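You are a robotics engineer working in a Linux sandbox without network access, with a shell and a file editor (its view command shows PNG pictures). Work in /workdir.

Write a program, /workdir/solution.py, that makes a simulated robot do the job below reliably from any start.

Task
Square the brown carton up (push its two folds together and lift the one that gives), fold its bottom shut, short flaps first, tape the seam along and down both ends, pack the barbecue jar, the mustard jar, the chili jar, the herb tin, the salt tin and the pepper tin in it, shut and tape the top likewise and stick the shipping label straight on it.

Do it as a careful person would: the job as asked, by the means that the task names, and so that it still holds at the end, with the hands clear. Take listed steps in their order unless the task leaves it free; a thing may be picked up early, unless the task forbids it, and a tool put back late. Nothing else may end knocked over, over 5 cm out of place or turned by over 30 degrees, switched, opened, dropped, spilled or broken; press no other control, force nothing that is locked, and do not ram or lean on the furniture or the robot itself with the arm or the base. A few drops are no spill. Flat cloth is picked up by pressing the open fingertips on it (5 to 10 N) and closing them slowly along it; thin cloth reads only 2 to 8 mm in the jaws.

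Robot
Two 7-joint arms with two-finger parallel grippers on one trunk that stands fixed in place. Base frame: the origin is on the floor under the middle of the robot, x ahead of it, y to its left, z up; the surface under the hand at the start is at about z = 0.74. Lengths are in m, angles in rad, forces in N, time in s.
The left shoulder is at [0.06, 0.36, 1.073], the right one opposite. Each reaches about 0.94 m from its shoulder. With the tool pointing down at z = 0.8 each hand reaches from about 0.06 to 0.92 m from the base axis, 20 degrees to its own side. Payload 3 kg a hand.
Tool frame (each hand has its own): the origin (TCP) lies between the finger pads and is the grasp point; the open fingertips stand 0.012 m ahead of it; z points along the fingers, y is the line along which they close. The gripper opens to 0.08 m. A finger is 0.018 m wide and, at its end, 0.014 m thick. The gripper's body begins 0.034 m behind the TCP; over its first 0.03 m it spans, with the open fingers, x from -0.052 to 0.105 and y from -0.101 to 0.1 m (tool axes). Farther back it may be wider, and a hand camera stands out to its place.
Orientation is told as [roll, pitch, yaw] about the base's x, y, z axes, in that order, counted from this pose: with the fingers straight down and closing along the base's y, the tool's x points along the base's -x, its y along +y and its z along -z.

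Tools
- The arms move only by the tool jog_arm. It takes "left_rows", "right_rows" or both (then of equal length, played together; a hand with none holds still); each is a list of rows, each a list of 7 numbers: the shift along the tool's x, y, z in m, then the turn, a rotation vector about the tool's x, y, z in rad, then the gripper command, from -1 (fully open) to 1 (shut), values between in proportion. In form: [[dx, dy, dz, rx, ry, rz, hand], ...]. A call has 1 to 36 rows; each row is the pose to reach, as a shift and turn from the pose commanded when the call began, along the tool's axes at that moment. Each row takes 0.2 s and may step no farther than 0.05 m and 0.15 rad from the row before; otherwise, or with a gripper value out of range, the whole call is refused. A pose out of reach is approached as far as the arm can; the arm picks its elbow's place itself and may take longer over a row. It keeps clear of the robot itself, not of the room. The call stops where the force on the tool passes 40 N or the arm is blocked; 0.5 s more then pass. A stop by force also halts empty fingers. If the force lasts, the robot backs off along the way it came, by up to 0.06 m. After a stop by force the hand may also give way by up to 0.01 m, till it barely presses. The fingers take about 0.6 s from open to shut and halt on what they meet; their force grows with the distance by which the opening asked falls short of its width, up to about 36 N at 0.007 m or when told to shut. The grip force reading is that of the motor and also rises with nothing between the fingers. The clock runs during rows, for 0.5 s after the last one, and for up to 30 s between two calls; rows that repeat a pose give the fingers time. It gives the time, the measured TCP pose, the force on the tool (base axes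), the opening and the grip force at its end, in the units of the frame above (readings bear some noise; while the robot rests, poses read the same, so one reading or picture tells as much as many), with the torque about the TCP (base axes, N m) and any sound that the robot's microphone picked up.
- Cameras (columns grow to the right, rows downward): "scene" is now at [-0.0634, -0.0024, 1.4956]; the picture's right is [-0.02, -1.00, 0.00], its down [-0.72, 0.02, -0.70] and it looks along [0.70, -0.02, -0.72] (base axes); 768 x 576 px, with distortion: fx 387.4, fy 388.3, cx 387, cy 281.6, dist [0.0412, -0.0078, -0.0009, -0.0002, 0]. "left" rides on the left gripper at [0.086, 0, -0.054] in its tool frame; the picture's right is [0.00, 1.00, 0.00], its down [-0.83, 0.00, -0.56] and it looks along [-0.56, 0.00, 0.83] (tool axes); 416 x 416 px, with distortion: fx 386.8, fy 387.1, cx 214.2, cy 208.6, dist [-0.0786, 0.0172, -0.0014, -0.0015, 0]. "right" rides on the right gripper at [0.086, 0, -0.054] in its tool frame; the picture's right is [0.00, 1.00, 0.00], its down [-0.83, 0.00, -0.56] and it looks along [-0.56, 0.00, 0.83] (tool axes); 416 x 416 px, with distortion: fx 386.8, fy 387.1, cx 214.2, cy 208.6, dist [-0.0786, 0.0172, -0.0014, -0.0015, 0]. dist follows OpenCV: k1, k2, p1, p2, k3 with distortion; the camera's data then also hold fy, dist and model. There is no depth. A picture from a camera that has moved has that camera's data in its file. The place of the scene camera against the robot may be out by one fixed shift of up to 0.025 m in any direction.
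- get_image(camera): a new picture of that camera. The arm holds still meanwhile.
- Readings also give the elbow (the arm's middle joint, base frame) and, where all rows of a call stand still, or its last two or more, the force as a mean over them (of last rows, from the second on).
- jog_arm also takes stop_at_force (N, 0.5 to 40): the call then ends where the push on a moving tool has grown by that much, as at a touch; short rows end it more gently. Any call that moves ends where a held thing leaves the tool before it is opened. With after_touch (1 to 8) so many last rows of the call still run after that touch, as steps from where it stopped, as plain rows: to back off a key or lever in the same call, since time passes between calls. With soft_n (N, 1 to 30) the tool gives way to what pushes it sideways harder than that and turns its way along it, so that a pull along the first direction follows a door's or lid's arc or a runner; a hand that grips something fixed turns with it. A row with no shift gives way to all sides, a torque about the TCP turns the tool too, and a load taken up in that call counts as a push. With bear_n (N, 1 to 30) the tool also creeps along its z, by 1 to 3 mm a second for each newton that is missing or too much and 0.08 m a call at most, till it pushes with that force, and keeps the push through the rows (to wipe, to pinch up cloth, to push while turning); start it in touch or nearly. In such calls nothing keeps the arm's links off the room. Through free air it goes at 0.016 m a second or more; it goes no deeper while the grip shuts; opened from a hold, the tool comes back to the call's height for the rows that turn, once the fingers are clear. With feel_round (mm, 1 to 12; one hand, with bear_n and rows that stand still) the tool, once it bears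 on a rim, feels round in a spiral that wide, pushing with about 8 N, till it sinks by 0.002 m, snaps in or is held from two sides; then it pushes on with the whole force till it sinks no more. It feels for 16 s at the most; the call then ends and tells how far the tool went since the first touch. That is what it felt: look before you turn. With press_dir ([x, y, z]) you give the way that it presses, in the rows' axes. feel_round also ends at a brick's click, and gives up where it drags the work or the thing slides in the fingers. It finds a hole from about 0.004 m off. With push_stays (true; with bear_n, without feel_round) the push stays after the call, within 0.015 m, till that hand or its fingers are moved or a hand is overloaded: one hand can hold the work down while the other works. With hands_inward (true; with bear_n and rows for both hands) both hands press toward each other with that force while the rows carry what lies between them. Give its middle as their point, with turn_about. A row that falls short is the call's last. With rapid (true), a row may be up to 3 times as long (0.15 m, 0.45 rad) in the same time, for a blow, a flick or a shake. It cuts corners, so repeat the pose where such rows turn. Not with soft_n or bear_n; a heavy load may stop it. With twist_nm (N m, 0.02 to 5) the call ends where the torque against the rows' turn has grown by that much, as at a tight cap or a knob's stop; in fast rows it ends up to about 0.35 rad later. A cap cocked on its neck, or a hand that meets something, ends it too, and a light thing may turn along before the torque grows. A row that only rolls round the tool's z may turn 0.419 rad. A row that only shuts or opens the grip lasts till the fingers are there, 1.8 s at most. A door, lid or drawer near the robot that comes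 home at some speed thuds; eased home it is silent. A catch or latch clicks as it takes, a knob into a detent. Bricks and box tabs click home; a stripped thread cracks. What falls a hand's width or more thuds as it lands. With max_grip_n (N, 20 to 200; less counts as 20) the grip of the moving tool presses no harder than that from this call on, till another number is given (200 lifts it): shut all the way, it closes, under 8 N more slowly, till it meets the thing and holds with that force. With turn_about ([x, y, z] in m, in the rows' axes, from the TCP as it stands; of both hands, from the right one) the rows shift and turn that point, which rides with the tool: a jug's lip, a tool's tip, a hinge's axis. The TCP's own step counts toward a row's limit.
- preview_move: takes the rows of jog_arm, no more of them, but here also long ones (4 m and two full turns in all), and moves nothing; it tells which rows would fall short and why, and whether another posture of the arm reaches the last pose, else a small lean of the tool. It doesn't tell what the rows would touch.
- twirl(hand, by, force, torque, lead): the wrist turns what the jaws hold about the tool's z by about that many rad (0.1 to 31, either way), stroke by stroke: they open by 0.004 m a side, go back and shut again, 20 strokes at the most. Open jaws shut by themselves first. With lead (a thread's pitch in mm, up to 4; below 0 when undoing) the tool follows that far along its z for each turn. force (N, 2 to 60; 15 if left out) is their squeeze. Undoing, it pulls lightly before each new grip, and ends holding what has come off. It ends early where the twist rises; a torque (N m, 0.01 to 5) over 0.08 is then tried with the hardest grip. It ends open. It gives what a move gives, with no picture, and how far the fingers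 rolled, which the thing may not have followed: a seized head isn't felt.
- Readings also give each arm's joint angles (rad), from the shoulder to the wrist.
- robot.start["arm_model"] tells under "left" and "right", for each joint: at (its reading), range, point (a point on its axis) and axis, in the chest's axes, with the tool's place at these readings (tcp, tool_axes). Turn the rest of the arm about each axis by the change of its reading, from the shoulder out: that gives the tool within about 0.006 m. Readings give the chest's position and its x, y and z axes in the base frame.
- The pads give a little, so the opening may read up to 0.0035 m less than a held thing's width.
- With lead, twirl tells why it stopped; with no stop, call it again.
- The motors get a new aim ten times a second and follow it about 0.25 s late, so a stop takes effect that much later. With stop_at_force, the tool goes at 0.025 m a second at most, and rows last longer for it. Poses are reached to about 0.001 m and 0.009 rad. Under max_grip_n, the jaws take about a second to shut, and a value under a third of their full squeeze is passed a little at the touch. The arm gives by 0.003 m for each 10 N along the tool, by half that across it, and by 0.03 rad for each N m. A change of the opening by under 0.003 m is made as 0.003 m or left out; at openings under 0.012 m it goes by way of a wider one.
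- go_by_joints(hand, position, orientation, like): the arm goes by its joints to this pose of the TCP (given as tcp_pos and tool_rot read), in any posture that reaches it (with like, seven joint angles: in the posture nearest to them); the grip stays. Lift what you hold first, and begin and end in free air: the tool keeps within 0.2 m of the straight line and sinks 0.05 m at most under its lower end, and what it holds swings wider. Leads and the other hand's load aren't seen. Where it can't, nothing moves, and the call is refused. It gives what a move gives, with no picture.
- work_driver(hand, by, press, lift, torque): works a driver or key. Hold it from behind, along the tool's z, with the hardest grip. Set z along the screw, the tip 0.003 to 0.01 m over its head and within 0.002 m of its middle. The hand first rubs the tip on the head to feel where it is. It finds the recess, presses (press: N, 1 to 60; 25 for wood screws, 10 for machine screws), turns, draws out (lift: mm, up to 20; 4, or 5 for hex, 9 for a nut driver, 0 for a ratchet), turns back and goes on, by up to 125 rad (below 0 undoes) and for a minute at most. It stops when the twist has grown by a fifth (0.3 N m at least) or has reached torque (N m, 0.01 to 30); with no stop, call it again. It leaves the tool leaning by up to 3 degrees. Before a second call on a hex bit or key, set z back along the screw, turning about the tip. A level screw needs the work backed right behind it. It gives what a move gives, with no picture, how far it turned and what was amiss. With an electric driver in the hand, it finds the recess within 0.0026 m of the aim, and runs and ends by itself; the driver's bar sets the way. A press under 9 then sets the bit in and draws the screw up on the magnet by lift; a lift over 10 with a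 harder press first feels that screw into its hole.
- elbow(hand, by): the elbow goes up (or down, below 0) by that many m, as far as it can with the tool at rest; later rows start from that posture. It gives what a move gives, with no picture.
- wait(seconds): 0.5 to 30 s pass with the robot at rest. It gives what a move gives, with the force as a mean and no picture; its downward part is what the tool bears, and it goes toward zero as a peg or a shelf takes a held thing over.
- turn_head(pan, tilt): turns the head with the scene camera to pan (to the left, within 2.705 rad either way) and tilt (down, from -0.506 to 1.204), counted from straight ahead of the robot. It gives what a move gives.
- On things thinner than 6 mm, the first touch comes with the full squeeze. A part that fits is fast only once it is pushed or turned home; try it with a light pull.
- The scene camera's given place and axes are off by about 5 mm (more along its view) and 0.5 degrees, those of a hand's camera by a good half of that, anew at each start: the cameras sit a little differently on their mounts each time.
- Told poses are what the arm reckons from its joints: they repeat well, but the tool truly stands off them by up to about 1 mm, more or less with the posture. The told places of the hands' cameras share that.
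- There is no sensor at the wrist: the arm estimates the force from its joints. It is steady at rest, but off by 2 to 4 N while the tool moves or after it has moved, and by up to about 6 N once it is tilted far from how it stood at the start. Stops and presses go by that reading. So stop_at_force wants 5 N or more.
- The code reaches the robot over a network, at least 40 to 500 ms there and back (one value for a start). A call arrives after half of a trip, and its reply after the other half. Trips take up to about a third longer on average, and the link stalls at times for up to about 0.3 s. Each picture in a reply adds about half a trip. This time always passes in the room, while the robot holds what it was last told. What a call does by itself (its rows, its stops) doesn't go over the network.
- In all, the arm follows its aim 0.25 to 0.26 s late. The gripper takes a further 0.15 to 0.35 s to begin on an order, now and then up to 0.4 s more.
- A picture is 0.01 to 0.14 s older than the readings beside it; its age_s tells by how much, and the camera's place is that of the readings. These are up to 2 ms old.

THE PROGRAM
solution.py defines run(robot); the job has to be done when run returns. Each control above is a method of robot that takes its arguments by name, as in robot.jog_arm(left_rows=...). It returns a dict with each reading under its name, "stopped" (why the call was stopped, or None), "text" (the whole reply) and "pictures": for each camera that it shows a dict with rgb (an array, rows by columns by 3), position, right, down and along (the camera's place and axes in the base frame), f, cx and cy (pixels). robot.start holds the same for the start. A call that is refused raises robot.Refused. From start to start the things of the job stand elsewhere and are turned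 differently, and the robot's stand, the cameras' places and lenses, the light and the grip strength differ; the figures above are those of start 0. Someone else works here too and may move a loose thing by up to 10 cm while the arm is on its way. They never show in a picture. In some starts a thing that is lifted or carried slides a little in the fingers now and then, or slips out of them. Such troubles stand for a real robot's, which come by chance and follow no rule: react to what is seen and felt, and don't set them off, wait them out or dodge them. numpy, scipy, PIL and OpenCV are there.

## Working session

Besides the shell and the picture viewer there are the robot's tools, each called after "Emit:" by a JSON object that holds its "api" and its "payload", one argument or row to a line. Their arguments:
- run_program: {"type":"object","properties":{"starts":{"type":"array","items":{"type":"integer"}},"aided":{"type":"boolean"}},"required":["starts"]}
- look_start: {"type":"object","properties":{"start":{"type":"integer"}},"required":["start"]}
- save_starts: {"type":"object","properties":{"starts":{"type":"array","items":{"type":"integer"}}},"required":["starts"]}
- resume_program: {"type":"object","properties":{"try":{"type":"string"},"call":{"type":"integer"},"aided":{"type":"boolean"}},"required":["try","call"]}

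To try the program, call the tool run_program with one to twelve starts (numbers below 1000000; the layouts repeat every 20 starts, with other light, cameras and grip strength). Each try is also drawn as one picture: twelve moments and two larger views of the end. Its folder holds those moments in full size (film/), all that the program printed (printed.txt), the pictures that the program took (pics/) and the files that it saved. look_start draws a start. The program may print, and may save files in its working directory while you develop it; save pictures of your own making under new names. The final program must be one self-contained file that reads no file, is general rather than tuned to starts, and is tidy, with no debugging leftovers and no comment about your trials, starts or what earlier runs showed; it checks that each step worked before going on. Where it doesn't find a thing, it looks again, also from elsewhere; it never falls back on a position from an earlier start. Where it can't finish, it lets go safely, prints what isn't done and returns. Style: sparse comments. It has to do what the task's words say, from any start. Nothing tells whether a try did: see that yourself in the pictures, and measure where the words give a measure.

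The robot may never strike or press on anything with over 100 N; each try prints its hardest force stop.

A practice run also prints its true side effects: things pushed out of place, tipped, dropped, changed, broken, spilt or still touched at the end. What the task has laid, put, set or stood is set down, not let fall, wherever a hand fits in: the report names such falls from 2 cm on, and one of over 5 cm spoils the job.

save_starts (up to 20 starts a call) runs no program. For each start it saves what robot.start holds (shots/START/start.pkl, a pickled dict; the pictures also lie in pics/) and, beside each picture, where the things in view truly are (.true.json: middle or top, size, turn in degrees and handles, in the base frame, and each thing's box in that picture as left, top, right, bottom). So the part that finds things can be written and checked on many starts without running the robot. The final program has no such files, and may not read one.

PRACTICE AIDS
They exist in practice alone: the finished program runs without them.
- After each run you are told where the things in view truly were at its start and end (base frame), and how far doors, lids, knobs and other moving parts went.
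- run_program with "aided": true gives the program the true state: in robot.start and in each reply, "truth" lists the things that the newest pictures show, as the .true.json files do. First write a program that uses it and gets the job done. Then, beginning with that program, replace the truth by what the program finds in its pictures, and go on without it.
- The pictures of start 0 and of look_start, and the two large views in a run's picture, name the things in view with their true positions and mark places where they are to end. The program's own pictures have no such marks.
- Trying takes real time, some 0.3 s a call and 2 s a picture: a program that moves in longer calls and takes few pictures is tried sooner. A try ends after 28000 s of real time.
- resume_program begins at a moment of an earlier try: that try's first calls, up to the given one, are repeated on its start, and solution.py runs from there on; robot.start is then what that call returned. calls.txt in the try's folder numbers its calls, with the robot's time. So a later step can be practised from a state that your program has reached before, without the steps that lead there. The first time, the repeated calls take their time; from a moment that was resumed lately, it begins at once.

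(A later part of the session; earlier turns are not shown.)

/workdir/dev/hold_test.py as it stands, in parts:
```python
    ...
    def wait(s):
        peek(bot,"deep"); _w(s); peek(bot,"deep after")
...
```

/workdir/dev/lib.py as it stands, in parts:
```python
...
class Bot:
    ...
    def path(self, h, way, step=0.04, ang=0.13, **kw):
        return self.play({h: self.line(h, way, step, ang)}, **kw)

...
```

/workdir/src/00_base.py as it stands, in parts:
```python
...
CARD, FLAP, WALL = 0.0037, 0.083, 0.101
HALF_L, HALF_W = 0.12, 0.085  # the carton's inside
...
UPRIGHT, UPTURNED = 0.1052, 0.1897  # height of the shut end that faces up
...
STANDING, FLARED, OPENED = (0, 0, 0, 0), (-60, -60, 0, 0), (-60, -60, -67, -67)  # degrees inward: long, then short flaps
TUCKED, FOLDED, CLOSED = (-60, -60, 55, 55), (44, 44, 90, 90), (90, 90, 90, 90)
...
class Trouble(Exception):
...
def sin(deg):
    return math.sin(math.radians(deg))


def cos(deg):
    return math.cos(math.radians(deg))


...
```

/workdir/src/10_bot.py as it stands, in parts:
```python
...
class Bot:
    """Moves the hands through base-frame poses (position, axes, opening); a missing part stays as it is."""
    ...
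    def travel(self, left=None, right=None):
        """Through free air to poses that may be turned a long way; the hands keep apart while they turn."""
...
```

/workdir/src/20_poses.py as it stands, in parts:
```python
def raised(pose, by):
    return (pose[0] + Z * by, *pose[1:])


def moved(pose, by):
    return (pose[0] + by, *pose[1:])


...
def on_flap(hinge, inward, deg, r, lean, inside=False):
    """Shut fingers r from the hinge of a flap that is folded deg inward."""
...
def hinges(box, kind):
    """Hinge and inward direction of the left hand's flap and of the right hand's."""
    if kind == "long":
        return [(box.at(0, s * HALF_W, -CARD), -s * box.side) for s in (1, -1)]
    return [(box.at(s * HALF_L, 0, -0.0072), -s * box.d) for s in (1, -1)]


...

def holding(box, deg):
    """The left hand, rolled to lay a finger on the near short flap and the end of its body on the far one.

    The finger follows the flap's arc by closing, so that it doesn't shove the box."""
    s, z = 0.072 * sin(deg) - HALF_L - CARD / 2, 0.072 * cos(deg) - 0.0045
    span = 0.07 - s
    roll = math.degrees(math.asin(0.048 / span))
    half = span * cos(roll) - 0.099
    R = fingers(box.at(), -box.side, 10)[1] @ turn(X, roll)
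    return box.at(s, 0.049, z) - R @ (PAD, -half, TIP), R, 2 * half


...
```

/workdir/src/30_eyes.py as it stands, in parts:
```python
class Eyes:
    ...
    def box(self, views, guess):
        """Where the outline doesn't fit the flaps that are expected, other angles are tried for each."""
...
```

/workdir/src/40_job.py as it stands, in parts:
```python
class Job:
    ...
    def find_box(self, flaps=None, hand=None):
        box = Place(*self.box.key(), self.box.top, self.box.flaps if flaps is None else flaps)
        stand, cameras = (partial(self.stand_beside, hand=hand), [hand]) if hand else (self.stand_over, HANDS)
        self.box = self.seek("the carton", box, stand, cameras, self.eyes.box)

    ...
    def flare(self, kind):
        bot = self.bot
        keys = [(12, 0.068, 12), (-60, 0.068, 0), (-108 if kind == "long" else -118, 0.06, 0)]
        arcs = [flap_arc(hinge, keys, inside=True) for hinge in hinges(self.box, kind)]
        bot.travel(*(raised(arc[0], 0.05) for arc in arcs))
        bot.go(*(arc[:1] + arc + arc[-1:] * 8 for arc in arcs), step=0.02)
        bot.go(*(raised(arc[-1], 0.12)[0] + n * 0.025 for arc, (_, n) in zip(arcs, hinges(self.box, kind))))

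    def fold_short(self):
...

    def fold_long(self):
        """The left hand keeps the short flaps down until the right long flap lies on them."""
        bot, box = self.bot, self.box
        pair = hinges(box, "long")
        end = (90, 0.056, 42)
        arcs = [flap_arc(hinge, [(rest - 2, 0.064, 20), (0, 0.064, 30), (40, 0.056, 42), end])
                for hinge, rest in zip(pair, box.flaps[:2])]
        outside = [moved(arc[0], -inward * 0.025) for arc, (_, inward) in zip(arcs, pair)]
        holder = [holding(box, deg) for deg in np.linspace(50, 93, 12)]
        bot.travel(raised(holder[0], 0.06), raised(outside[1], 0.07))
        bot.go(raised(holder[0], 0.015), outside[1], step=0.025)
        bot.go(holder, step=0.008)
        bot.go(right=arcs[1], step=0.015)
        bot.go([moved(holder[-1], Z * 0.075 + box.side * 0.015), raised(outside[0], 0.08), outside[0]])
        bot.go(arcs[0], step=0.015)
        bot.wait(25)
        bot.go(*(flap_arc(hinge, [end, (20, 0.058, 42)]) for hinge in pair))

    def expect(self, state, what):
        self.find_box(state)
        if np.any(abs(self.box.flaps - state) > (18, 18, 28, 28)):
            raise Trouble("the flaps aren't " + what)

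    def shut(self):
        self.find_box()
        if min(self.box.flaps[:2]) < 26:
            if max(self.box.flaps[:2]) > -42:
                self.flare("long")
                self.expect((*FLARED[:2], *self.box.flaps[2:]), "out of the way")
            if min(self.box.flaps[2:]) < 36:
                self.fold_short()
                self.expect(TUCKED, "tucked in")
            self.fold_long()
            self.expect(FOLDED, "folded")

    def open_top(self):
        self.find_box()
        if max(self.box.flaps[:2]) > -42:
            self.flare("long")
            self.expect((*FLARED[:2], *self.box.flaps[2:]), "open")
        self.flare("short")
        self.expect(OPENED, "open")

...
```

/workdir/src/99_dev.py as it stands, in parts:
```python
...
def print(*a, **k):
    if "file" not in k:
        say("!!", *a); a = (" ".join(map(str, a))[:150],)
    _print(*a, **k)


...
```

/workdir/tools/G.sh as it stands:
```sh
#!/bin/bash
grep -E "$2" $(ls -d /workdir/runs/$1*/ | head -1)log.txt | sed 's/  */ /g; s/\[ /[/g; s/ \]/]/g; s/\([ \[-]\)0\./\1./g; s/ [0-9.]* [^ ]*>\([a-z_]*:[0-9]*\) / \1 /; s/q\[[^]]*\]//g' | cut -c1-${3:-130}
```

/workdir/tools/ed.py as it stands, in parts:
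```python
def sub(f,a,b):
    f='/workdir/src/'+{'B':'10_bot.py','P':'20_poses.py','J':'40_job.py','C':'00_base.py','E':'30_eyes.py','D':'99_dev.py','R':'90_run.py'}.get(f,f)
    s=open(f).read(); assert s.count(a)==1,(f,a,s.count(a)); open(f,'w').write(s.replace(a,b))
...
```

```bash
cd /workdir && cat src/30_eyes.py src/29_shapes.py; cat dev/fold_watch.py; cat build.py
```

```text
class Eyes:
    """Finds things in views; each finder gives None for a thing that it doesn't see."""

    def __init__(self, bot):
        self.bot = bot
        self.white, self.shifts = {}, {camera: [] for camera in ("scene", *HANDS)}

    def look(self, *cameras):
        return [self.view(camera) for camera in cameras]

    def view(self, camera, gauge=None):
        """The camera's true place is gauged on the outline of something known: a hand's on its open fingertips."""
        bot, hidden = self.bot, []
        picture = bot.call("get_image", camera=camera)["pictures"][camera]
        white, shifts = self.white.setdefault(camera, whiteness(picture["rgb"])), self.shifts[camera]
        if camera in HANDS:
            pose = bot.pos(camera), bot.rot(camera), bot.width(camera)
            hidden = finger_shape(*pose, FINGER)
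            if pose[2] > 0.074 and len(shifts) < 9:
                gauge = "dark", finger_shape(*pose, PAD_OUTLINE), (0.004, 0.004, 0.006)
        if gauge:
            colours, parts, spread = gauge
            raw = View(picture, white, np.zeros(3))
            shift, share = fit([raw], colours, lambda *by: [part - by @ raw.axes for part in parts], (0, 0, 0), spread)
            if share > 0.3 and norm(shift / spread) < 4:
                shifts.append((share, *shift))
        best = sorted(shifts)[len(shifts) // 2:] or [(0, 0, 0, 0)]
        return View(picture, white, np.median(best, axis=0)[1:], hidden)

    def gauged_scene(self, flat):
        return self.view("scene", ("card", flat_shape(*flat.key()), (0.012, 0.012, 0.012)))

    def table(self, views, guess):
        q, share = search(views, "white", table_shape, guess, reach=0.2, turns=20, margin=0.02)
        return Place(*q) if share > 0.25 else None

    def flat(self, views, guess):
        q, share = search(views, "card", flat_shape, guess, reach=0.3, turns=40, margin=0.02)
        return Place(*q) if share > 0.5 else None

    def tube(self, views, guess):
        q, share = search(views, "card", tube_shape, guess, [0], [8])
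        return Place(*q[:3]) if share > 0.45 and abs(q[3]) < 15 else None

    def box(self, views, guess):
        """Where the outline doesn't fit the flaps that are expected, other angles are tried for each."""
        def fitted(how, place, flaps):
            return how(views, "card, tape", partial(box_shape, guess.top), place, (0, *flaps), (2, *(15 if a < 88 else 1 for a in flaps)))

        q, share = fitted(partial(search, turns=60), guess, guess.flaps)
        for k, deg in lattice(range(4), (-60, 0, 45, 90)) if share < 0.75 else ():
            other = fitted(fit_at, Place(*q[:3]), np.where(np.arange(4) == k, deg, q[4:]))
            if other[1] > share + 0.03:
                q, share = other
        return Place(*q[:3], guess.top, q[4:]) if share > 0.55 else None

    def gun(self, views, guess, reach=0.16):
        q, share = search(views, "red", gun_shape, guess, reach=reach, turns=90)
        return Place(*q) if share > 0.55 else None

    def label(self, views, guess, z=FEEDER, reach=0.16):
        q, share = search(views, "paper", partial(label_shape, z), guess, reach=reach, turns=50, margin=0.008)
        return Place(*q) if share > 0.5 else None

    def leaflet(self, views, guess):
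        """By the pattern of its nine drawings; gives the middle of its lower edge."""
        drawings = np.vstack([lattice((0.156, 0.055, -0.05), (0.226, 0.139)), (-0.154, 0.228), (0.107, 0.05), (-0.1, 0.05)])
        paper = np.vstack([lattice((0.205, 0.106, 0.002, -0.102, -0.2), (0.226,)), lattice((0.205, -0.115, -0.155, -0.195), (0.139,)),
                           lattice((0.18, 0.03, -0.025, -0.18), (0.03, 0.07)), lattice((0.16, 0.055), (0.093, 0.183))])
        drawings = (drawings[:, None] + lattice(both(0.014), both(0.01))).reshape(-1, 2)
        l, up = np.vstack([drawings, paper, paper]).T
        bright = np.arange(len(l)) >= len(drawings)
        spots = lattice(about(guess.x, 0.2, 0.008), about(guess.y, 0.3, 0.008), about(guess.heading, 24, 4))
        view = views[0]
        blue = view.pick(view.rgb[..., 2], view.project(placed(spots, np.c_[up * sin(30), l, up * cos(30)])))
        match = (blue[:, bright].mean(axis=1) - blue[:, ~bright].mean(axis=1)) * bright.std() / (blue.std(axis=1) + 0.01)
        return Place(*spots[match.argmax()]) if match.max() > 0.75 else None

    def item(self, views, name, spots, base=0.0):
        """By its lid, at one of the spots; the lid's far rim tells it from the body, which has the same colour."""
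        view, z = views[0], base + ITEMS[name]
        away = np.degrees(np.arctan2(*(spots - view.origin[:2]).T[::-1]))
        lid = np.vstack([ring(0, 0, z, 0.019, range(0, 360, 30)), ring(0, 0, z, 0.008, range(0, 360, 90))])
        place, score = locate([(view, name, True, lid), (view, name, False, ring(0, 0, z, 0.032, range(-105, 106, 15)))], np.c_[spots, away])
        q, share = fit([view], name, lambda x, y: [ring(x, y, TABLE + z, 0.0247)], (place.x, place.y), (0.005, 0.005), (6, 3))
        return Place(*q) if score > 0.55 and share > 0.3 else None

    def taped(self, view, box, points):
        """The share of the points on the carton that have another colour than the card on both sides."""
        pixels = [view.project(box.world(points + Y * l)) for l in (0, -0.048, 0.048)]
        middle, *sides = (np.c_[view.pick(view.tint, p).T, 0.2 * np.log(view.pick(view.rgb[..., 1], p))] for p in pixels)
        return np.mean((np.linalg.norm(middle - sides, axis=2).min(axis=0) > 0.08) * view.pick(view.seen, pixels[0]))


PAD_OUTLINE = np.array([(x, y, 9.6) for x, y in ((8.2, 30), (8.2, -0.5), (0.2, -0.6), (-4, -0.5), (-7.6, 0.3), (-14, 2.8),
                                                  (-29, 9.1), (-29, 40))]) / 1000  # as the hand's camera sees it
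FINGER = lattice((-0.012, 0.012), (-0.001, 0.03), (-0.03, 0.013))
TABLE_DEPTH, TABLE_HALF = 0.7, 0.7


def both(half):
    return -half, half


def flat_shape(x, y, heading):
    return [Place(x, y, heading).world(lattice(both(0.1362), both(FOLD - 0.002), (0.001, 0.0115)))]


def walls(*along):
    """Corners of the four walls, which meet at their inner faces."""
    return np.vstack([lattice(both(HALF_L + a), both(HALF_W + CARD - a), along) for a in (0, CARD)])


def tube_shape(x, y, heading, lean):
    l, z, s = walls(*both(0.1362)).T
    return [Place(x, y, heading).world(np.c_[s, l + z * sin(lean), z + HALF_W + CARD])]


def box_shape(top, x, y, heading, skew, *flaps):
    """The flaps are the left and the right long one, then the far and the near short one."""
    parts = [walls(-top, -0.003)]
    long, short = (HALF_W, 0.002, HALF_L - 0.0025), (HALF_L, 0.0062, HALF_W - 0.0025)
    for inward, (off, below, half), deg in zip((-Y, Y, -X, X), (long, long, short, short), flaps):
        frame = [Z * cos(deg) + inward * sin(deg), Z * sin(deg) - inward * cos(deg), np.cross(Z, inward)]
        parts.append(lattice((0, 0.0857), both(CARD / 2), both(half)) @ frame - inward * (off + CARD / 2) - Z * below)
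    return [Place(x, y, heading, top).world(part + part[:, 1:2] * X * sin(skew)) for part in parts]


def gun_shape(x, y, heading):
    """The red parts: the roll's hub and the handle."""
    gun = Place(x, y, heading)
    return [gun.world(ring(0.0677, 0.026, 0.058, 0.0352)), gun.world(lattice((-0.117, 0.01), both(0.0104), (0.014, 0.046)))]


def label_shape(z, x, y, heading):
    return [Place(x, y, heading).world(lattice(both(LABEL_L / 2), both(LABEL_W / 2), [z]))]


def table_shape(x, y, heading):
    return [Place(x, y, heading).world(lattice((0, TABLE_DEPTH), both(TABLE_HALF), (-0.025, 0)))]


def finger_shape(p, R, w, outline):
    return [p + (outline + Y * w / 2) * (1, s, 1) @ R.T for s in (1, -1)]

def peek(bot,tag):
    bot.call("get_image",camera="scene"); f=true_flaps(); a,b=tr("brown carton left top flap"),tr("brown carton right top flap")
    bot.call("get_image",camera="left"); say("   PEEK",tag,np.add(a["pivot"],b["pivot"])/2,f,'|',true_flaps())
_go=Bot.go
def go(self,left=None,right=None,**kw):
    names=[f.name for f in traceback.extract_stack()]
    if names[-2]=="fold_long" and kw.get("step")==0.008:
        peek(self,"before")
    if names[-2]=="fold_long" and kw.get("step")==0.015 and right is not None:
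        peek(self,"held")
        _go(self,left,right,**kw); peek(self,"done")
        return
    return _go(self,left,right,**kw)
Bot.go=go
#!/usr/bin/env python3
"""build.py [final] [-t] [-r RUN:STEP] [-l LAST] [-x extra.py]"""
import argparse,glob,pickle,py_compile
ap=argparse.ArgumentParser(); ap.add_argument('final',nargs='?'); ap.add_argument('-t',action='store_true'); ap.add_argument('-r'); ap.add_argument('-l',type=int,default=99); ap.add_argument('-x')
a=ap.parse_args()
src=''.join(open(f).read() for f in sorted(glob.glob('/workdir/src/[0-9]*.py')) if 'dev' not in f)
if not a.final:
    blob=None
    if a.r:
        r,i=a.r.split(':'); d=sorted(glob.glob('/workdir/runs/%s*'%r))[0]
        st=pickle.load(open(d+'/states.pkl','rb'))[int(i)]; blob=pickle.dumps(st); print('resume',d.split('/')[-1],'call',st['calls'])
    src+='\n\nTRUE_EYES=%r\nLAST=%d\nRESUME=%r\n'%(a.t,a.l,blob)+open('/workdir/src/99_dev.py').read()
    if a.x: src+=open(a.x).read()
open('/workdir/solution.py','w').write(src); py_compile.compile('/workdir/solution.py',doraise=True)
```

```bash
cd /workdir && cat src/99_dev.py | cut -c1-220; cat src/35_tape.py; ls runs | tail -14; cat tools/peek.py
```

```text
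# ---- practice overlay ----
import pickle, traceback, types, copy
DEV = types.SimpleNamespace(calls=0, truth={}, log=[], shots=[], step="", f=None, scores=[], share=0)
np.set_printoptions(precision=3, suppress=True, linewidth=220)


def say(*a):
    DEV.f.write(" ".join(map(str, a)) + "\n"); DEV.f.flush()


_call = Bot.call
def call(self, name, **kw):
    DEV.calls += 1
    rep = _call(self, name, **kw)
    if name == "get_image":
        for t in rep.get("truth") or []:
            DEV.truth[t["name"]] = dict(t, call=DEV.calls)
        pic = {k: v for k, v in rep["pictures"][kw["camera"]].items()}
        DEV.shots.append(dict(step=DEV.step, call=DEV.calls, cam=kw["camera"], pic=pic, truth=rep.get("truth"),
                              read={k: v for k, v in self.last.items() if k.startswith(("left_", "right_"))}))
        return rep
    fr = [f for f in traceback.extract_stack() if f.filename == __file__ or "solution" in f.filename]
    where = ">".join("%s:%d" % (f.name, f.lineno) for f in fr if f.name in Job.__dict__)[-40:]
    line = "%4d %6.1f %-40s" % (DEV.calls, self.last["clock"], where)
    for h in HANDS:
        if h + "_rows" in kw or kw.get("hand") == h or name == "wait":
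            line += " | %s %s F%s w%.4f q%s" % (h[0], self.pos(h), np.round(self.force(h)).astype(int), self.width(h), np.round(self.joints(h), 1))
    extra = [l for l in rep["text"].splitlines() if not l.startswith(("left_", "right_", "clock", "chest", "head", "stops so far")) and "joints allow" not in l]
    say(line.replace("  ", " "), *(" >> " + e[:170] for e in extra))
    return rep
Bot.call = call


def tr(name):
    return DEV.truth.get(name)


def true_flaps():
    return " ".join("%s=%g" % ("".join(w[0] for w in n.split()[2:]), t["now"]) for n, t in sorted(DEV.truth.items()) if "now" in t and DEV.calls - t["call"] < 2 and abs(t["now"]) > 1.5 and abs(t["now"] - 90) > 1.5)


def true_place(kind, guess, args):
    fresh = lambda n: tr(n) if tr(n) and DEV.calls - tr(n)["call"] < 2 else None
    t = fresh({"gun": "red tape gun", "label": "shipping label", "leaflet": "leaflet", "item": guess}.get(kind, "brown carton inside")) if kind != "table" else None
    if not t:
        return None
    if kind == "flat":
        h = t["yaw"] + 90; return Place(*Place(*t["top"][:2], h).at(0.045, -0.085)[:2], h)
    if kind == "tube":
        h = t["yaw"] + 90; return Place(*Place(*t["top"][:2], h).at(0.045)[:2], h)
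    if kind == "box":
        return Place(*t["top"][:2], (t["yaw"] - guess.heading + 90) % 180 - 90 + guess.heading)
    if kind == "gun":
        return Place(*Place(*t["handles"][0][:2], t["yaw"]).at(0.0585)[:2], t["yaw"])
    if kind == "leaflet":
        return Place(*Place(*t["centre"][:2], t["yaw"] + 90).at(-0.075)[:2], t["yaw"] + 90)
    return Place(*t["centre"][:2], t["yaw"] + 90 if kind == "label" else 0)


_search, _locate, _fit = search, locate, fit
def search(*a, **k):
    r = _search(*a, **k); DEV.scores.append("S%.2f" % r[1]); return r
def locate(*a, **k):
    r = _locate(*a, **k); DEV.scores.append("L%.2f" % r[1]); return r
def fit(*a, **k):
    r = _fit(*a, **k); DEV.share = r[1]; return r


def watch(kind):
    plain = getattr(Eyes, kind)
    def finder(self, views, guess, *a, **k):
        DEV.scores = []
        f = plain(self, views, guess, *a, **k)
        t = true_place(kind, guess, a)
        if DEV.shots:
            for s in DEV.shots[-len(views):]:
                s.update(what=kind, guess=guess if isinstance(guess, str) else (guess.key(), guess.top, guess.flaps), shifts=copy.deepcopy(self.shifts), white=dict(self.white))
        err = "" if not (f and t) else "err %d mm %.1f deg" % (f.gap(t) * 1000, (f.heading - t.heading + 90) % 180 - 90)
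        bad = f and t and f.gap(t) > (0.005 if views[0].on_hand and kind != "tube" else 0.02)
        if f or kind != "item" or (t and len(a[0]) > 3000):
            say("   see", kind, guess if kind == "item" else "", np.array(f.key()) if f else "NONE", *DEV.scores[-2:], "%.2f" % DEV.share, err, "BAD" if bad else "",
                *((np.round(f.flaps), "|", true_flaps()) if f and kind == "box" else ()))
        return f
    setattr(Eyes, kind, finder)
for kind in ("table", "flat", "tube", "box", "gun", "label", "leaflet", "item"):
    watch(kind)

_taped = Eyes.taped
def taped(self, views, box, points):
    r = _taped(self, views, box, points); say("   see taped %.2f" % r); DEV.shots[-1]["what"] = DEV.shots[-2]["what"] = "tails"; return r
Eyes.taped = taped

_print = print
def print(*a, **k):
    if "file" not in k:
        say("!!", *a); a = (" ".join(map(str, a))[:150],)
    _print(*a, **k)


def freeze(job):
    def plain(o):
        return {k: (("Place", v.x, v.y, v.heading, v.top, v.flaps) if isinstance(v, Place) else v) for k, v in vars(o).items() if k not in ("bot", "eyes", "robot", "arm", "last")}
    return pickle.dumps(dict(job=plain(job), eyes=plain(job.eyes), bot=plain(job.bot), arm={h: vars(a) for h, a in job.bot.arm.items()}, truth=DEV.truth, calls=DEV.calls))


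def thaw(job, blob):
    d = pickle.loads(blob)
    for o, n in ((job, "job"), (job.eyes, "eyes"), (job.bot, "bot")):
        for k, v in d[n].items():
            setattr(o, k, Place(*v[1:]) if isinstance(v, tuple) and len(v) == 6 and v[0] == "Place" else v)
    for h in HANDS:
        vars(job.bot.arm[h]).update(d["arm"][h])
    DEV.truth, DEV.calls = d["truth"], d["calls"]


def run(robot):
    DEV.f = open("log.txt", "w")
    if RESUME:
        robot.start.setdefault("arm_model", pickle.loads(RESUME)["model"])
        for k in ("chest position", "chest axes"):
            robot.start.setdefault(k, pickle.loads(RESUME)[k])
    job = Job(robot)
    states, first = {}, 0
    keep = {"model": robot.start["arm_model"], **{k: robot.start[k] for k in ("chest position", "chest axes")}}
    if RESUME:
        d = pickle.loads(RESUME); first = d["index"]; thaw(job, d["state"])
    try:
        for i, (name, step) in enumerate(job.steps()):
            if i < first:
                continue
            states[i] = dict(index=i, state=freeze(job), calls=DEV.calls, **keep)
            if i > LAST:
                break
            DEV.step = name; say("=== %d %s (after call %d)" % (i, name, DEV.calls))
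            if not job.attempt(name, step):
                raise Trouble("gave up")
        print("END", DEV.step)
    except Exception as e:
        say(traceback.format_exc()); print("FAILED in", DEV.step, repr(e)[:200])
        try:
            for c in ("scene", "left", "right"):
                job.bot.call("get_image", camera=c)
            say("   ", true_flaps())
        except Exception:
            pass
    pickle.dump(states, open("states.pkl", "wb"))
    for s in DEV.shots:
        s["pic"]["rgb"] = cv2.imencode(".png", np.asarray(s["pic"]["rgb"], np.uint8))[1].tobytes()
    pickle.dump(DEV.shots, open("shots.pkl", "wb"))


class TapeRun:
    """One strip: up the far wall, back along the seam and down the near wall.

    A key is (s, z, rise, force, facing): the roller's place, the handle's rise, the push and the degrees by
    which the pressed face's normal is turned from up. The faces are placed by the force that they give."""

    END = HALF_L + CARD
    TAIL = 0.046

    def __init__(self, bot, box):
        self.bot, self.box = bot, box
        self.proud = {90: 0.0, 0: 0.0, -90: 0.0}
        self.key = self.free = self.width = None

    def normal(self, facing):
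        return Z * cos(facing) + self.box.d * sin(facing)

    def give(self, rise, facing):
        lever = np.cross(gun_pose(self.box, 0, 0, rise)[0] - self.box.at(), self.normal(facing))
        return 0.0004 + 0.0004 * abs(sin(facing)) + 0.03 * norm(lever) ** 2

    def pose(self, s, z, rise, force, facing):
        s += np.interp(s, [-0.1, 0.1], [-self.proud[-90], self.proud[90]])
        return moved(gun_pose(self.box, s, z + self.proud[0], rise), -self.normal(facing) * force * self.give(rise, facing))

    def roll(self, *keys):
        self.bot.play({"right": [self.pose(*k) for k in blend([self.key, *keys], (0.008, 0.006, 3, 2, 23))]})
        self.key = keys[-1]

    def felt(self):
        return (self.bot.force("right") - self.free) @ self.normal(self.key[4])

    def pried(self):
        return self.bot.width("right") - self.width

    def push(self, more):
        _, _, rise, _, facing = self.key
        self.proud[facing] -= np.clip(more * self.give(rise, facing), -0.005, 0.005)
        self.roll(self.key)

    def settle(self, slack=1.8):
        """To the key's force, or to less where the handle pries the grip open."""
        eased = False
        for _ in range(7):
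            lack = (self.key[3] if self.pried() < 0.0003 else 6) - self.felt()
            if abs(lack) < slack or (lack > 0 and self.pried() > 0.0015):
                return
            if eased and lack > 0:  # friction makes the reading jump when the arm turns back
                return self.push(0.5 * lack)
            self.push(0.8 * lack)
            eased = lack < 0
        raise Trouble("the roller doesn't find the carton")

    def catch(self):
        """Pushes harder till the tape is heard to take."""
        for _ in range(9):
            if self.bot.heard("rip") or self.pried() > 0.0005 or self.felt() > 8:
                return
            self.push(1.2)
        raise Trouble("the roller doesn't find the carton")

    def start(self):
        bot, wall = self.bot, self.END + ROLLER_R
        self.key = (wall + 0.012, -self.TAIL, 88, 0, 90)
        bot.travel(right=self.pose(wall + 0.012, 0.03, 85, 0, 90))
        bot.settle("right", 0.0, 1)  # turns the shoulder out of the handle's way
        bot.go(right=self.pose(*self.key), step=0.02)
        self.free, self.width, bot.sounds = bot.force("right"), bot.width("right"), ""
        self.roll((wall, -self.TAIL, 90, 5, 90))
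        self.catch()
        if self.pried() < 0.0003 and self.felt() < 7:
            self.push(1.2)
        self.roll((wall, -0.018, 90, 5, 90))
        self.catch()
        self.roll((wall, -0.002, 90, 5, 90), (wall - 0.01, ROLLER_R + 0.002, 88, 0, 45), (self.END - 0.009, ROLLER_R + 0.002, 84, 0, 0))
        self.free = np.r_[self.free[:2], min(self.free[2], bot.force("right")[2])]
        self.roll((self.END - 0.009, ROLLER_R, 84, 8, 0))
        self.settle()
        self.roll((self.END - 0.03, ROLLER_R, 80, 8, 0))
        self.settle()
        if not bot.heard("rip"):
            raise Trouble("the tape doesn't take")

    def along(self):
        for s, rise in ((0.085, 58), (0.02, 48), (-0.05, 44), (0.015 - self.END, 42)):
            self.roll((s, ROLLER_R, rise, 8, 0))
            self.settle()

    def finish(self):
        """The roller comes off the edge before it presses again; it would wedge on it otherwise."""
        bot, wall = self.bot, -self.END - ROLLER_R
        self.roll((-self.END, ROLLER_R, 38, 8, 0), (wall - 0.003, 0.002, 30, 0, -45), (wall - 0.006, -0.012, 25, 0, -90))
        self.free = bot.force("right")
        for z, force in ((-0.012, 6), (-0.03, 6.5), (-self.TAIL, 6.5)):
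            self.roll((wall, z, 23, force, -90))
            self.settle()
        bot.heard("snap")
        for rise in (46, 52, 57, 62):
            self.roll((wall, -self.TAIL, rise, 5, -90))
            if bot.heard("snap"):
                break
070_start17
070_start2
070_start7
071_start13
072_start20
072_start21
072_start23
072_start25
072_start26
072_start28
072_start30
072_start32
072_start35
072_start38
import sys; sys.path.insert(0,'/workdir/tools')
from vis import *
S=shots(sys.argv[1]); ims=[]
for k in [i for i,s in enumerate(S) if s['cam']=='scene'][int(sys.argv[2]):int(sys.argv[3])]:
    t=T(S[k])["brown carton left top flap"]
    u=View(S[k]['pic'],np.ones(3)*200,np.zeros(3)).project(vec(*t['pivot'])+vec(.1,.06,.02)).astype(int)
    ims+=[cv2.resize(S[k]['pic']['rgb'][u[1]-90:u[1]+90,u[0]-90:u[0]+90],(416,416),interpolation=cv2.INTER_CUBIC),S[k+1]['pic']['rgb']]
grid(ims,4,380)
```

```bash
cd /workdir && cat tools/ed.py && python3 - <<'E'
import sys; sys.path.insert(0,'tools')
from ed import *
sub('P','''def holding(box, deg):
    """The left hand, rolled to lay a finger on the near short flap and the end of its body on the far one.

    The finger follows the flap's arc by closing, so that it doesn't shove the box."""
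    s, z = 0.072 * sin(deg) - HALF_L - CARD / 2, 0.072 * cos(deg) - 0.0045
    span = 0.07 - s
''','''def holding(box, deg):
    """The left hand, rolled to lay a finger on the near short flap and the end of its body on the far one.

    The finger follows the flap's arc by closing. Nearer to the hinge it bears harder, which keeps the empty carton from sliding."""
    r = 0.053 if box.top == UPTURNED else 0.072
    s, z = r * sin(deg) - HALF_L - CARD / 2, r * cos(deg) - 0.0045
    span = 0.07 - s if r > 0.06 else np.interp(deg, [50, 93], [0.066, 0.058]) - s
''')
sub('J','''[(rest - 2, 0.064, 20), (0, 0.064, 30), (40, 0.056, 42), end]''','''[(rest - 2, 0.068, 15), (-10, 0.076, 15), (40, 0.056, 42), end]''')
E
python3 - <<'E'
import math
for r,far in((.053,.066),(.072,.07)):
  for deg in (50,70,93):
    s=r*math.sin(math.radians(deg))-.12-.00185; span=far-s; roll=math.asin(.048/span); print(r,deg,round(s,4),round(span,4),round(math.degrees(roll),1),round(span*math.cos(roll)-.099,4))
E
./build.py -r 072_start30:5 -l 5 -x dev/fold_watch.py; tools/G.sh 072_start30 "fold_long|see box" 200 | head -20
```

```text
def sub(f,a,b):
    f='/workdir/src/'+{'B':'10_bot.py','P':'20_poses.py','J':'40_job.py','C':'00_base.py','E':'30_eyes.py','D':'99_dev.py','R':'90_run.py'}.get(f,f)
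    s=open(f).read(); assert s.count(a)==1,(f,a,s.count(a)); open(f,'w').write(s.replace(a,b))
def span(f,a,b,new):
    f='/workdir/src/'+{'B':'10_bot.py','P':'20_poses.py','J':'40_job.py','C':'00_base.py','E':'30_eyes.py','D':'99_dev.py','R':'90_run.py'}.get(f,f)
    s=open(f).read(); assert s.count(a)==1,(f,a,s.count(a)); i=s.index(a); j=s.index(b,i+len(a)) if b else len(s); open(f,'w').write(s[:i]+new+s[j:])
0.053 50 -0.0812 0.1472 19.0 0.0402
0.053 70 -0.072 0.138 20.3 0.0304
0.053 93 -0.0689 0.1349 20.8 0.0271
0.072 50 -0.0667 0.1367 20.6 0.029
0.072 70 -0.0542 0.1242 22.7 0.0155
0.072 93 -0.0499 0.1199 23.6 0.0109
resume 072_start30 call 152
 see box [.543 .001 90.519] S0.89 .89 err 0 mm .5 deg [-. . -3. 1.] | 
 see box [.543 .001 90.55] S0.87 .87 err 0 mm .5 deg [. . -3. .] | 
 see box [.543 -. 27.131] S0.89 .89 err 2 mm .1 deg [-1. -. . -.] | 
 see box [.543 . 27.102] S0.88 .88 err 2 mm .1 deg [-1. -. . -1.] | 
 see box [.542 .001 27.138] S0.88 .88 err 1 mm .1 deg [-59. -59. . -1.] | bbf=-59.6 fbf=-60.6
 see box [.542 .001 27.677] S0.86 .86 err 2 mm -.3 deg [-59. -60. 54. 43.] | bbf=-59.5 fbf=-60.5 lbf=60.1 rbf=60.7
 178 fold_long:1324 | l [.491 .075 1.034] F[1 -1 1] w0.0580  | r [.629 -.224 1.023] F[2 1 0] w0.0000 
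 179 fold_long:1324 | r [.63 -.223 1.022] F[0 1 0] w0.0000 
 180 fold_long:1324 | l [.491 .02 1.033] F[2 -1 2] w0.0580  | r [.63 -.17 1.022] F[0 0 -1] w0.0000 
 181 fold_long:1325 | l [.492 .019 .989] F[1 -1 2] w0.0580  | r [.63 -.169 .951] F[1 1 -1] w0.0000 
 182 fold_long:1326 | l [.492 .021 .93] F[-1 -1 5] w0.0210 
 183 fold_long:1327 | r [.56 -.034 .945] F[2 -3 4] w0.0000 
 184 fold_long:1328 | l [.454 .17 .954] F[-2 0 1] w0.0000 
 185 fold_long:1329 | l [.525 .034 .945] F[-2 -1 5] w0.0000 
 186 fold_long:1330 | l [.525 .034 .945] F[-2 -1 5] w0.0000  | r [.559 -.033 .943] F[0 2 -1] w0.0000 
 187 fold_long:1331 | l [.505 .072 .992] F[-1 -1 1] w0.0000  | r [.579 -.071 .991] F[-1 3 -3] w0.0000 
 see box [.513 .043 27.483] L0.42 S0.38 .84 err 10 mm -.5 deg BAD [-57. -31. 90. 90.] | bbf=-30.2 bw=95.6 fbf=-60.1 lbf=60.5 lw=84.4 rbf=60.7 rw=84.4
 see box [.514 .043 27.725] L0.72 S0.72 .71 err 10 mm -.3 deg BAD [-58. -31. 90. 90.] | bbf=-30.2 bw=95.6 fbf=-60.1 lbf=60.5 lw=84.4 rbf=60.7 rw=84.4
 see box [.514 .043 27.761] L0.71 S0.74 .73 err 10 mm -.2 deg BAD [-58. -31. 90. 90.] | bbf=-30.2 bw=95.6 fbf=-60.1 lbf=60.5 lw=84.4 rbf=60.7 rw=84.4
 see box [.514 .042 28.275] L0.87 S0.69 .69 err 10 mm .3 deg BAD [-61. -61. 90. 90.] | bbf=-60.9 bw=96.6 fbf=-63.6 lbf=60.5 lw=83.4 rbf=60.6 rw=83.4
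```

Emit:
{"api": "resume_program", "payload": {
  "try": "072_start30",
  "call": 152,
  "aided": true
}}

```text
start 30: the program ran to its end; ended at 438 s after 48 calls; force stops 0; side effects: none; picture: runs/073_start30/film.png
truly, at the start (base frame, m): brown carton middle [0.585, 0.085, 0.742], turned -90.0 degrees; barbecue jar middle [0.595, 0.448, 0.777], turned 152.0 degrees; brown carton inside top [0.54, 0.085, 0.828], turned -90.0 degrees; mustard jar middle [0.58, 0.275, 0.777], turned -69.0 degrees; chili jar middle [0.697, 0.26, 0.777], turned -79.0 degrees; herb tin middle [0.433, 0.273, 0.769], turned 62.0 degrees; salt tin middle [0.523, 0.354, 0.769], turned -112.0 degrees; pepper tin middle [0.748, 0.397, 0.769], turned 5.0 degrees; shipping label middle [0.66, -0.46, 0.815], turned -90.0 degrees; brown carton back bottom flap middle [0.491, -0.085, 0.752], turned to 0.0 degrees (shut 90.0, open 0.0); brown carton right bottom flap middle [0.495, -0.12, 0.745], turned to -0.0 degrees (shut 90.0, open 0.0); brown carton back wall middle [0.585, -0.085, 0.752], turned to 178.0 degrees (shut 90.0, open 0.0); brown carton front bottom flap middle [0.491, 0.085, 0.742], turned to 0.0 degrees (shut 90.0, open 0.0); brown carton left bottom flap middle [0.495, 0.12, 0.749], turned to 0.0 degrees (shut 90.0, open 0.0); brown carton back top flap middle [0.679, -0.085, 0.752], turned to 0.0 degrees (shut 90.0, open 0.0); brown carton left wall middle [0.585, 0.12, 0.749], turned to 2.0 degrees (shut 90.0, open 0.0)
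truly, at the end (base frame, m): brown carton middle [0.498, 0.082, 0.876], turned -152.0 degrees; barbecue jar middle [0.595, 0.448, 0.777], turned 152.0 degrees; mustard jar middle [0.655, 0.362, 0.777], turned -70.0 degrees; chili jar middle [0.744, 0.292, 0.777], turned -75.0 degrees; herb tin middle [0.444, 0.472, 0.769], turned 62.0 degrees; salt tin middle [0.465, 0.372, 0.769], turned -110.0 degrees; pepper tin middle [0.748, 0.397, 0.769], turned 5.0 degrees; shipping label middle [0.66, -0.46, 0.815], turned -90.0 degrees; brown carton front bottom flap middle [0.512, 0.056, 0.959], turned to 43.2 degrees (shut 90.0, open 0.0); brown carton back bottom flap middle [0.562, -0.046, 0.958], turned to 43.9 degrees (shut 90.0, open 0.0); brown carton back wall middle [0.577, -0.073, 0.876], turned to 91.5 degrees (shut 90.0, open 0.0); brown carton left bottom flap middle [0.606, 0.043, 0.925], turned to 88.2 degrees (shut 90.0, open 0.0); brown carton right bottom flap middle [0.468, -0.034, 0.925], turned to 88.2 degrees (shut 90.0, open 0.0); brown carton left wall middle [0.644, 0.062, 0.876], turned to 88.5 degrees (shut 90.0, open 0.0); brown carton right wall middle [0.43, -0.053, 0.876], turned to 88.5 degrees (shut 90.0, open 0.0); brown carton front top flap middle [0.498, 0.082, 0.783], turned to 0.3 degrees (shut 90.0, open 0.0)
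truly, parts that move: brown carton back bottom flap turns from 90 (shut) to 0 (open) degrees: 0 at the start, -109 to 88.6 on the way, 43.9 at the end; brown carton right bottom flap turns from 90 (shut) to 0 (open) degrees: -0 at the start, -0.2 to 100.4 on the way, 88.2 at the end; brown carton back wall turns from 90 (shut) to 0 (open) degrees: 178 at the start, 47.1 to 178 on the way, 91.5 at the end; brown carton front bottom flap turns from 90 (shut) to 0 (open) degrees: 0 at the start, -110.9 to 88.6 on the way, 43.2 at the end; brown carton left bottom flap turns from 90 (shut) to 0 (open) degrees: 0 at the start, -0.1 to 100.7 on the way, 88.2 at the end; brown carton back top flap turns from 90 (shut) to 0 (open) degrees: 0 at the start, -0.2 to 0 on the way, -0.2 at the end; brown carton left wall turns from 90 (shut) to 0 (open) degrees: 2 at the start, 2 to 132.9 on the way, 88.5 at the end; brown carton left top flap turns from 90 (shut) to 0 (open) degrees: 0 at the start, 0 to 0 on the way, -0 at the end
END fold the bottom shut
```

```bash
cd /workdir && tools/G.sh 073_start30 "PEEK|fold_long|see box" 230 | tail -22
```

```text
 see box [.543 . 27.181] S0.88 .88 err 2 mm .2 deg [-1. -. . -1.] | 
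 see box [.542 .002 27.485] S0.88 .88 err 2 mm .5 deg [-59. -60. . -1.] | bbf=-59.7 fbf=-60.7
 see box [.54 .002 27.874] S0.87 .87 err 2 mm -.1 deg [-59. -60. 47. 49.] | bbf=-59.6 fbf=-60.6 lbf=59.8 rbf=59.6
 178 fold_long:1325 | l [.486 .076 1.019] F[0 -2 1] w0.0800  | r [.632 -.223 1.026] F[0 -1 0] w0.0000 
 179 fold_long:1325 | r [.63 -.225 1.026] F[0 0 -1] w0.0000 
 180 fold_long:1325 | l [.487 .019 1.018] F[0 -1 1] w0.0800  | r [.63 -.167 1.026] F[1 -2 -1] w0.0000 
 181 fold_long:1326 | l [.487 .019 .973] F[2 0 3] w0.0800  | r [.631 -.168 .955] F[0 1 2] w0.0000 
 PEEK before [.591 .005 .829] bbf=-59.6 fbf=-60.6 lbf=59.8 rbf=59.6 | bbf=-59.6 fbf=-60.6 lbf=59.8 rbf=59.6
 184 fold_long:1327 | l [.481 .017 .93] F[3 1 7] w0.0385 
 PEEK held [.591 .005 .829] bbf=-59.6 fbf=-65.8 | bbf=-59.6 fbf=-65.8
 187 fold_long:1328 | r [.559 -.031 .947] F[3 -2 6] w0.0000 
 PEEK done [.591 .005 .829] bbf=87.4 bw=92 fbf=-65.5 lw=88 rbf=92.3 rw=88 | bbf=87.4 bw=92 fbf=-65.5 lw=88 rbf=92.3 rw=88
 190 fold_long:1329 | l [.451 .172 .957] F[-1 0 0] w0.0000 
 191 fold_long:1330 | l [.523 .035 .945] F[-2 2 6] w0.0000 
 192 fold_long:1331 | l [.523 .035 .945] F[-3 2 6] w0.0000  | r [.558 -.03 .945] F[2 -1 4] w0.0000 
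 193 fold_long:1332 | l [.503 .073 .991] F[-1 -2 1] w0.0000  | r [.578 -.068 .991] F[-1 3 1] w0.0000 
 see box [.536 .005 28.169] S0.77 .77 err 3 mm .2 deg [42. 45. 90. 90.] | bbf=43.9 fbf=43.2 lbf=88.2 rbf=88.2
```

```bash
cd /workdir && python3 - <<'E'
import sys; sys.path.insert(0,'tools')
from ed import *
sub('P','''    r = 0.053 if box.top == UPTURNED else 0.072
''','''    r, far = (0.053, 0.062) if box.top == UPTURNED else (0.072, 0.07)
''')
sub('P','''    span = 0.07 - s if r > 0.06 else np.interp(deg, [50, 93], [0.066, 0.058]) - s
''','''    span = far - s
''')
sub('P','''def holding(box, deg):''','''def closing(hinge, start, end):
    """A long flap's arc; the push is far from the hinge where it acts sideways."""
    return [on_flap(*hinge, deg, np.interp(deg, (-62, -10, 40), (0.068, 0.076, 0.056)), np.interp(deg, (-10, 40), (15, 42)))
            for deg in np.linspace(start, end, 2 + int(abs(end - start) / 6))]


def holding(box, deg):''')
span('J','    def fold_long(self):','    def open_top(self):','''    def fold_long(self):
        """The left hand keeps the short flaps down until the right long flap lies on them."""
        bot, box = self.bot, self.box
        pair = hinges(box, "long")
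        arcs = [closing(hinge, rest - 2, 90) for hinge, rest in zip(pair, box.flaps)]
        outside = [moved(arc[0], -inward * 0.025) for arc, (_, inward) in zip(arcs, pair)]
        if box.flaps[1] < 26:
            holder = [holding(box, deg) for deg in np.linspace(50, 93, 12)]
            bot.travel(raised(holder[0], 0.06), raised(outside[1], 0.07))
            bot.go(raised(holder[0], 0.015), outside[1], step=0.025)
            bot.go(holder, step=0.008)
            bot.go(right=arcs[1], step=0.015)
            bot.go([moved(holder[-1], Z * 0.075 + box.side * 0.015), raised(outside[0], 0.08), outside[0]])
        else:
            bot.travel(*(raised(pose, 0.08) for pose in outside))
            bot.go(outside[0], outside[1:] + arcs[1], step=0.015)
        bot.go(arcs[0], step=0.015)
        bot.wait(25)
        bot.go(*(closing(hinge, 90, 20) for hinge in pair))

    def expect(self, state, what):
        self.find_box(state)
        if np.any(abs(self.box.flaps - state) > (18, 18, 28, 28)):
            raise Trouble("the flaps aren't " + what)

    def shut(self):
        self.find_box((*self.box.flaps[:2], *np.minimum(self.box.flaps[2:], TUCKED[2:])))
        if self.box.flaps[1] < 26:
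            if max(self.box.flaps[:2]) > -42:
                self.flare("long")
                self.expect((*FLARED[:2], *self.box.flaps[2:]), "out of the way")
            if min(self.box.flaps[2:]) < 36:
                self.fold_short()
                self.expect(TUCKED, "tucked in")
        if min(self.box.flaps[:2]) < 26:
            self.fold_long()
            self.expect(FOLDED, "folded")

''')
E
cat > dev/fault_fold.py <<'E'

FAULTS=[1,1]
_go=Bot.go
def go(self,left=None,right=None,**kw):
    names=[f.name for f in traceback.extract_stack()]
    if names[-2]=="fold_long" and kw.get("step")==0.015 and right is not None and left is None:
        if FAULTS[0]:
            FAULTS[0]=0; _go(self,left,right[:11],**kw); raise Trouble("injected: half")
        if FAULTS[1]:
            FAULTS[1]=0; _go(self,left,right,**kw); raise Trouble("injected: after right")
    return _go(self,left,right,**kw)
Bot.go=go
E
./build.py -r 072_start30:5 -l 5 -x dev/fault_fold.py
```

```text
resume 072_start30 call 152
```

Emit:
{"api": "resume_program", "payload": {
  "try": "072_start30",
  "call": 152,
  "aided": true
}}

```text
start 30: the program ran to its end; ended at 495 s after 75 calls; force stops 0; side effects: none; picture: runs/074_start30/film.png
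truly, at the start (base frame, m): brown carton middle [0.585, 0.085, 0.742], turned -90.0 degrees; barbecue jar middle [0.595, 0.448, 0.777], turned 152.0 degrees; brown carton inside top [0.54, 0.085, 0.828], turned -90.0 degrees; mustard jar middle [0.58, 0.275, 0.777], turned -69.0 degrees; chili jar middle [0.697, 0.26, 0.777], turned -79.0 degrees; herb tin middle [0.433, 0.273, 0.769], turned 62.0 degrees; salt tin middle [0.523, 0.354, 0.769], turned -112.0 degrees; pepper tin middle [0.748, 0.397, 0.769], turned 5.0 degrees; shipping label middle [0.66, -0.46, 0.815], turned -90.0 degrees; brown carton back bottom flap middle [0.491, -0.085, 0.752], turned to 0.0 degrees (shut 90.0, open 0.0); brown carton right bottom flap middle [0.495, -0.12, 0.745], turned to -0.0 degrees (shut 90.0, open 0.0); brown carton back wall middle [0.585, -0.085, 0.752], turned to 178.0 degrees (shut 90.0, open 0.0); brown carton front bottom flap middle [0.491, 0.085, 0.742], turned to 0.0 degrees (shut 90.0, open 0.0); brown carton left bottom flap middle [0.495, 0.12, 0.749], turned to 0.0 degrees (shut 90.0, open 0.0); brown carton back top flap middle [0.679, -0.085, 0.752], turned to 0.0 degrees (shut 90.0, open 0.0); brown carton left wall middle [0.585, 0.12, 0.749], turned to 2.0 degrees (shut 90.0, open 0.0)
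truly, at the end (base frame, m): brown carton middle [0.497, 0.089, 0.876], turned -152.0 degrees; barbecue jar middle [0.595, 0.448, 0.777], turned 152.0 degrees; mustard jar middle [0.655, 0.362, 0.777], turned -70.0 degrees; chili jar middle [0.744, 0.292, 0.777], turned -75.0 degrees; herb tin middle [0.444, 0.472, 0.769], turned 62.0 degrees; salt tin middle [0.465, 0.372, 0.769], turned -110.0 degrees; pepper tin middle [0.748, 0.397, 0.769], turned 5.0 degrees; shipping label middle [0.66, -0.46, 0.815], turned -90.0 degrees; brown carton front bottom flap middle [0.511, 0.063, 0.959], turned to 42.3 degrees (shut 90.0, open 0.0); brown carton back bottom flap middle [0.559, -0.042, 0.958], turned to 43.4 degrees (shut 90.0, open 0.0); brown carton back wall middle [0.573, -0.068, 0.876], turned to 92.1 degrees (shut 90.0, open 0.0); brown carton right bottom flap middle [0.466, -0.027, 0.924], turned to 88.6 degrees (shut 90.0, open 0.0); brown carton left bottom flap middle [0.604, 0.048, 0.924], turned to 88.6 degrees (shut 90.0, open 0.0); brown carton right wall middle [0.427, -0.046, 0.876], turned to 87.9 degrees (shut 90.0, open 0.0); brown carton left wall middle [0.643, 0.067, 0.876], turned to 87.9 degrees (shut 90.0, open 0.0); brown carton back top flap middle [0.572, -0.067, 0.783], turned to 1.5 degrees (shut 90.0, open 0.0)
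truly, parts that move: brown carton back bottom flap turns from 90 (shut) to 0 (open) degrees: 0 at the start, -112.6 to 89.2 on the way, 43.4 at the end; brown carton right bottom flap turns from 90 (shut) to 0 (open) degrees: -0 at the start, -0 to 100.8 on the way, 88.6 at the end; brown carton back wall turns from 90 (shut) to 0 (open) degrees: 178 at the start, 90.1 to 178 on the way, 92.1 at the end; brown carton front bottom flap turns from 90 (shut) to 0 (open) degrees: 0 at the start, -111 to 87.6 on the way, 42.3 at the end; brown carton left bottom flap turns from 90 (shut) to 0 (open) degrees: 0 at the start, 0 to 100.6 on the way, 88.6 at the end; brown carton back top flap turns from 90 (shut) to 0 (open) degrees: 0 at the start, 0 to 1.5 on the way, 1.5 at the end; brown carton left wall turns from 90 (shut) to 0 (open) degrees: 2 at the start, 2 to 89.8 on the way, 87.9 at the end; brown carton right wall turns from 90 (shut) to 0 (open) degrees: 89.8 at the start, 87.2 to 89.9 on the way, 87.9 at the end
fold the bottom shut: injected: half
fold the bottom shut: injected: after right
END fold the bottom shut
```

```bash
cd /workdir && tools/G.sh 074_start30 "!!|see box|>>" 230 | tail -22
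```

```text
 see box [.543 . 27.175] S0.88 .88 err 2 mm .2 deg [-1. -. . -.] | 
 see box [.542 .002 27.1] S0.85 .85 err 2 mm .1 deg [-59. -60. . -.] | bbf=-59.8 fbf=-60.7
 see box [.541 .003 27.453] S0.86 .86 err 3 mm .5 deg [-59. -60. 47. 47.] | bbf=-59.7 fbf=-60.7 lbf=59.7 rbf=59.9
!! fold the bottom shut: injected: half
 see box [.536 .005 27.164] L0.74 S0.71 .76 err 5 mm .2 deg BAD [-58. -23. 40. 53.] | bbf=-22.5 bw=92.6 fbf=-60.7 lbf=59.7 lw=87.4 rbf=59.9 rw=87.4
 see box [.537 .003 27.457] S0.78 .78 err 5 mm .5 deg BAD [-61. -62. 37. 48.] | bbf=-61.7 bw=92.8 fbf=-63.5 lbf=59.6 lw=87.2 rbf=59.7 rw=87.2
!! fold the bottom shut: injected: after right
 see box [.534 .009 27.47] L0.68 S0.53 .79 err 5 mm -.5 deg BAD [-61. 33. 54. 53.] | bbf=33.6 bw=92.2 fbf=-63.4 lbf=82.5 lw=87.8 rw=87.8
 see box [.533 .01 27.427] S0.76 .76 err 4 mm -.6 deg [41. 44. 90. 90.] | bbf=43.4 bw=92.1 fbf=42.3 lw=87.9 rw=87.9
!! END fold the bottom shut
```

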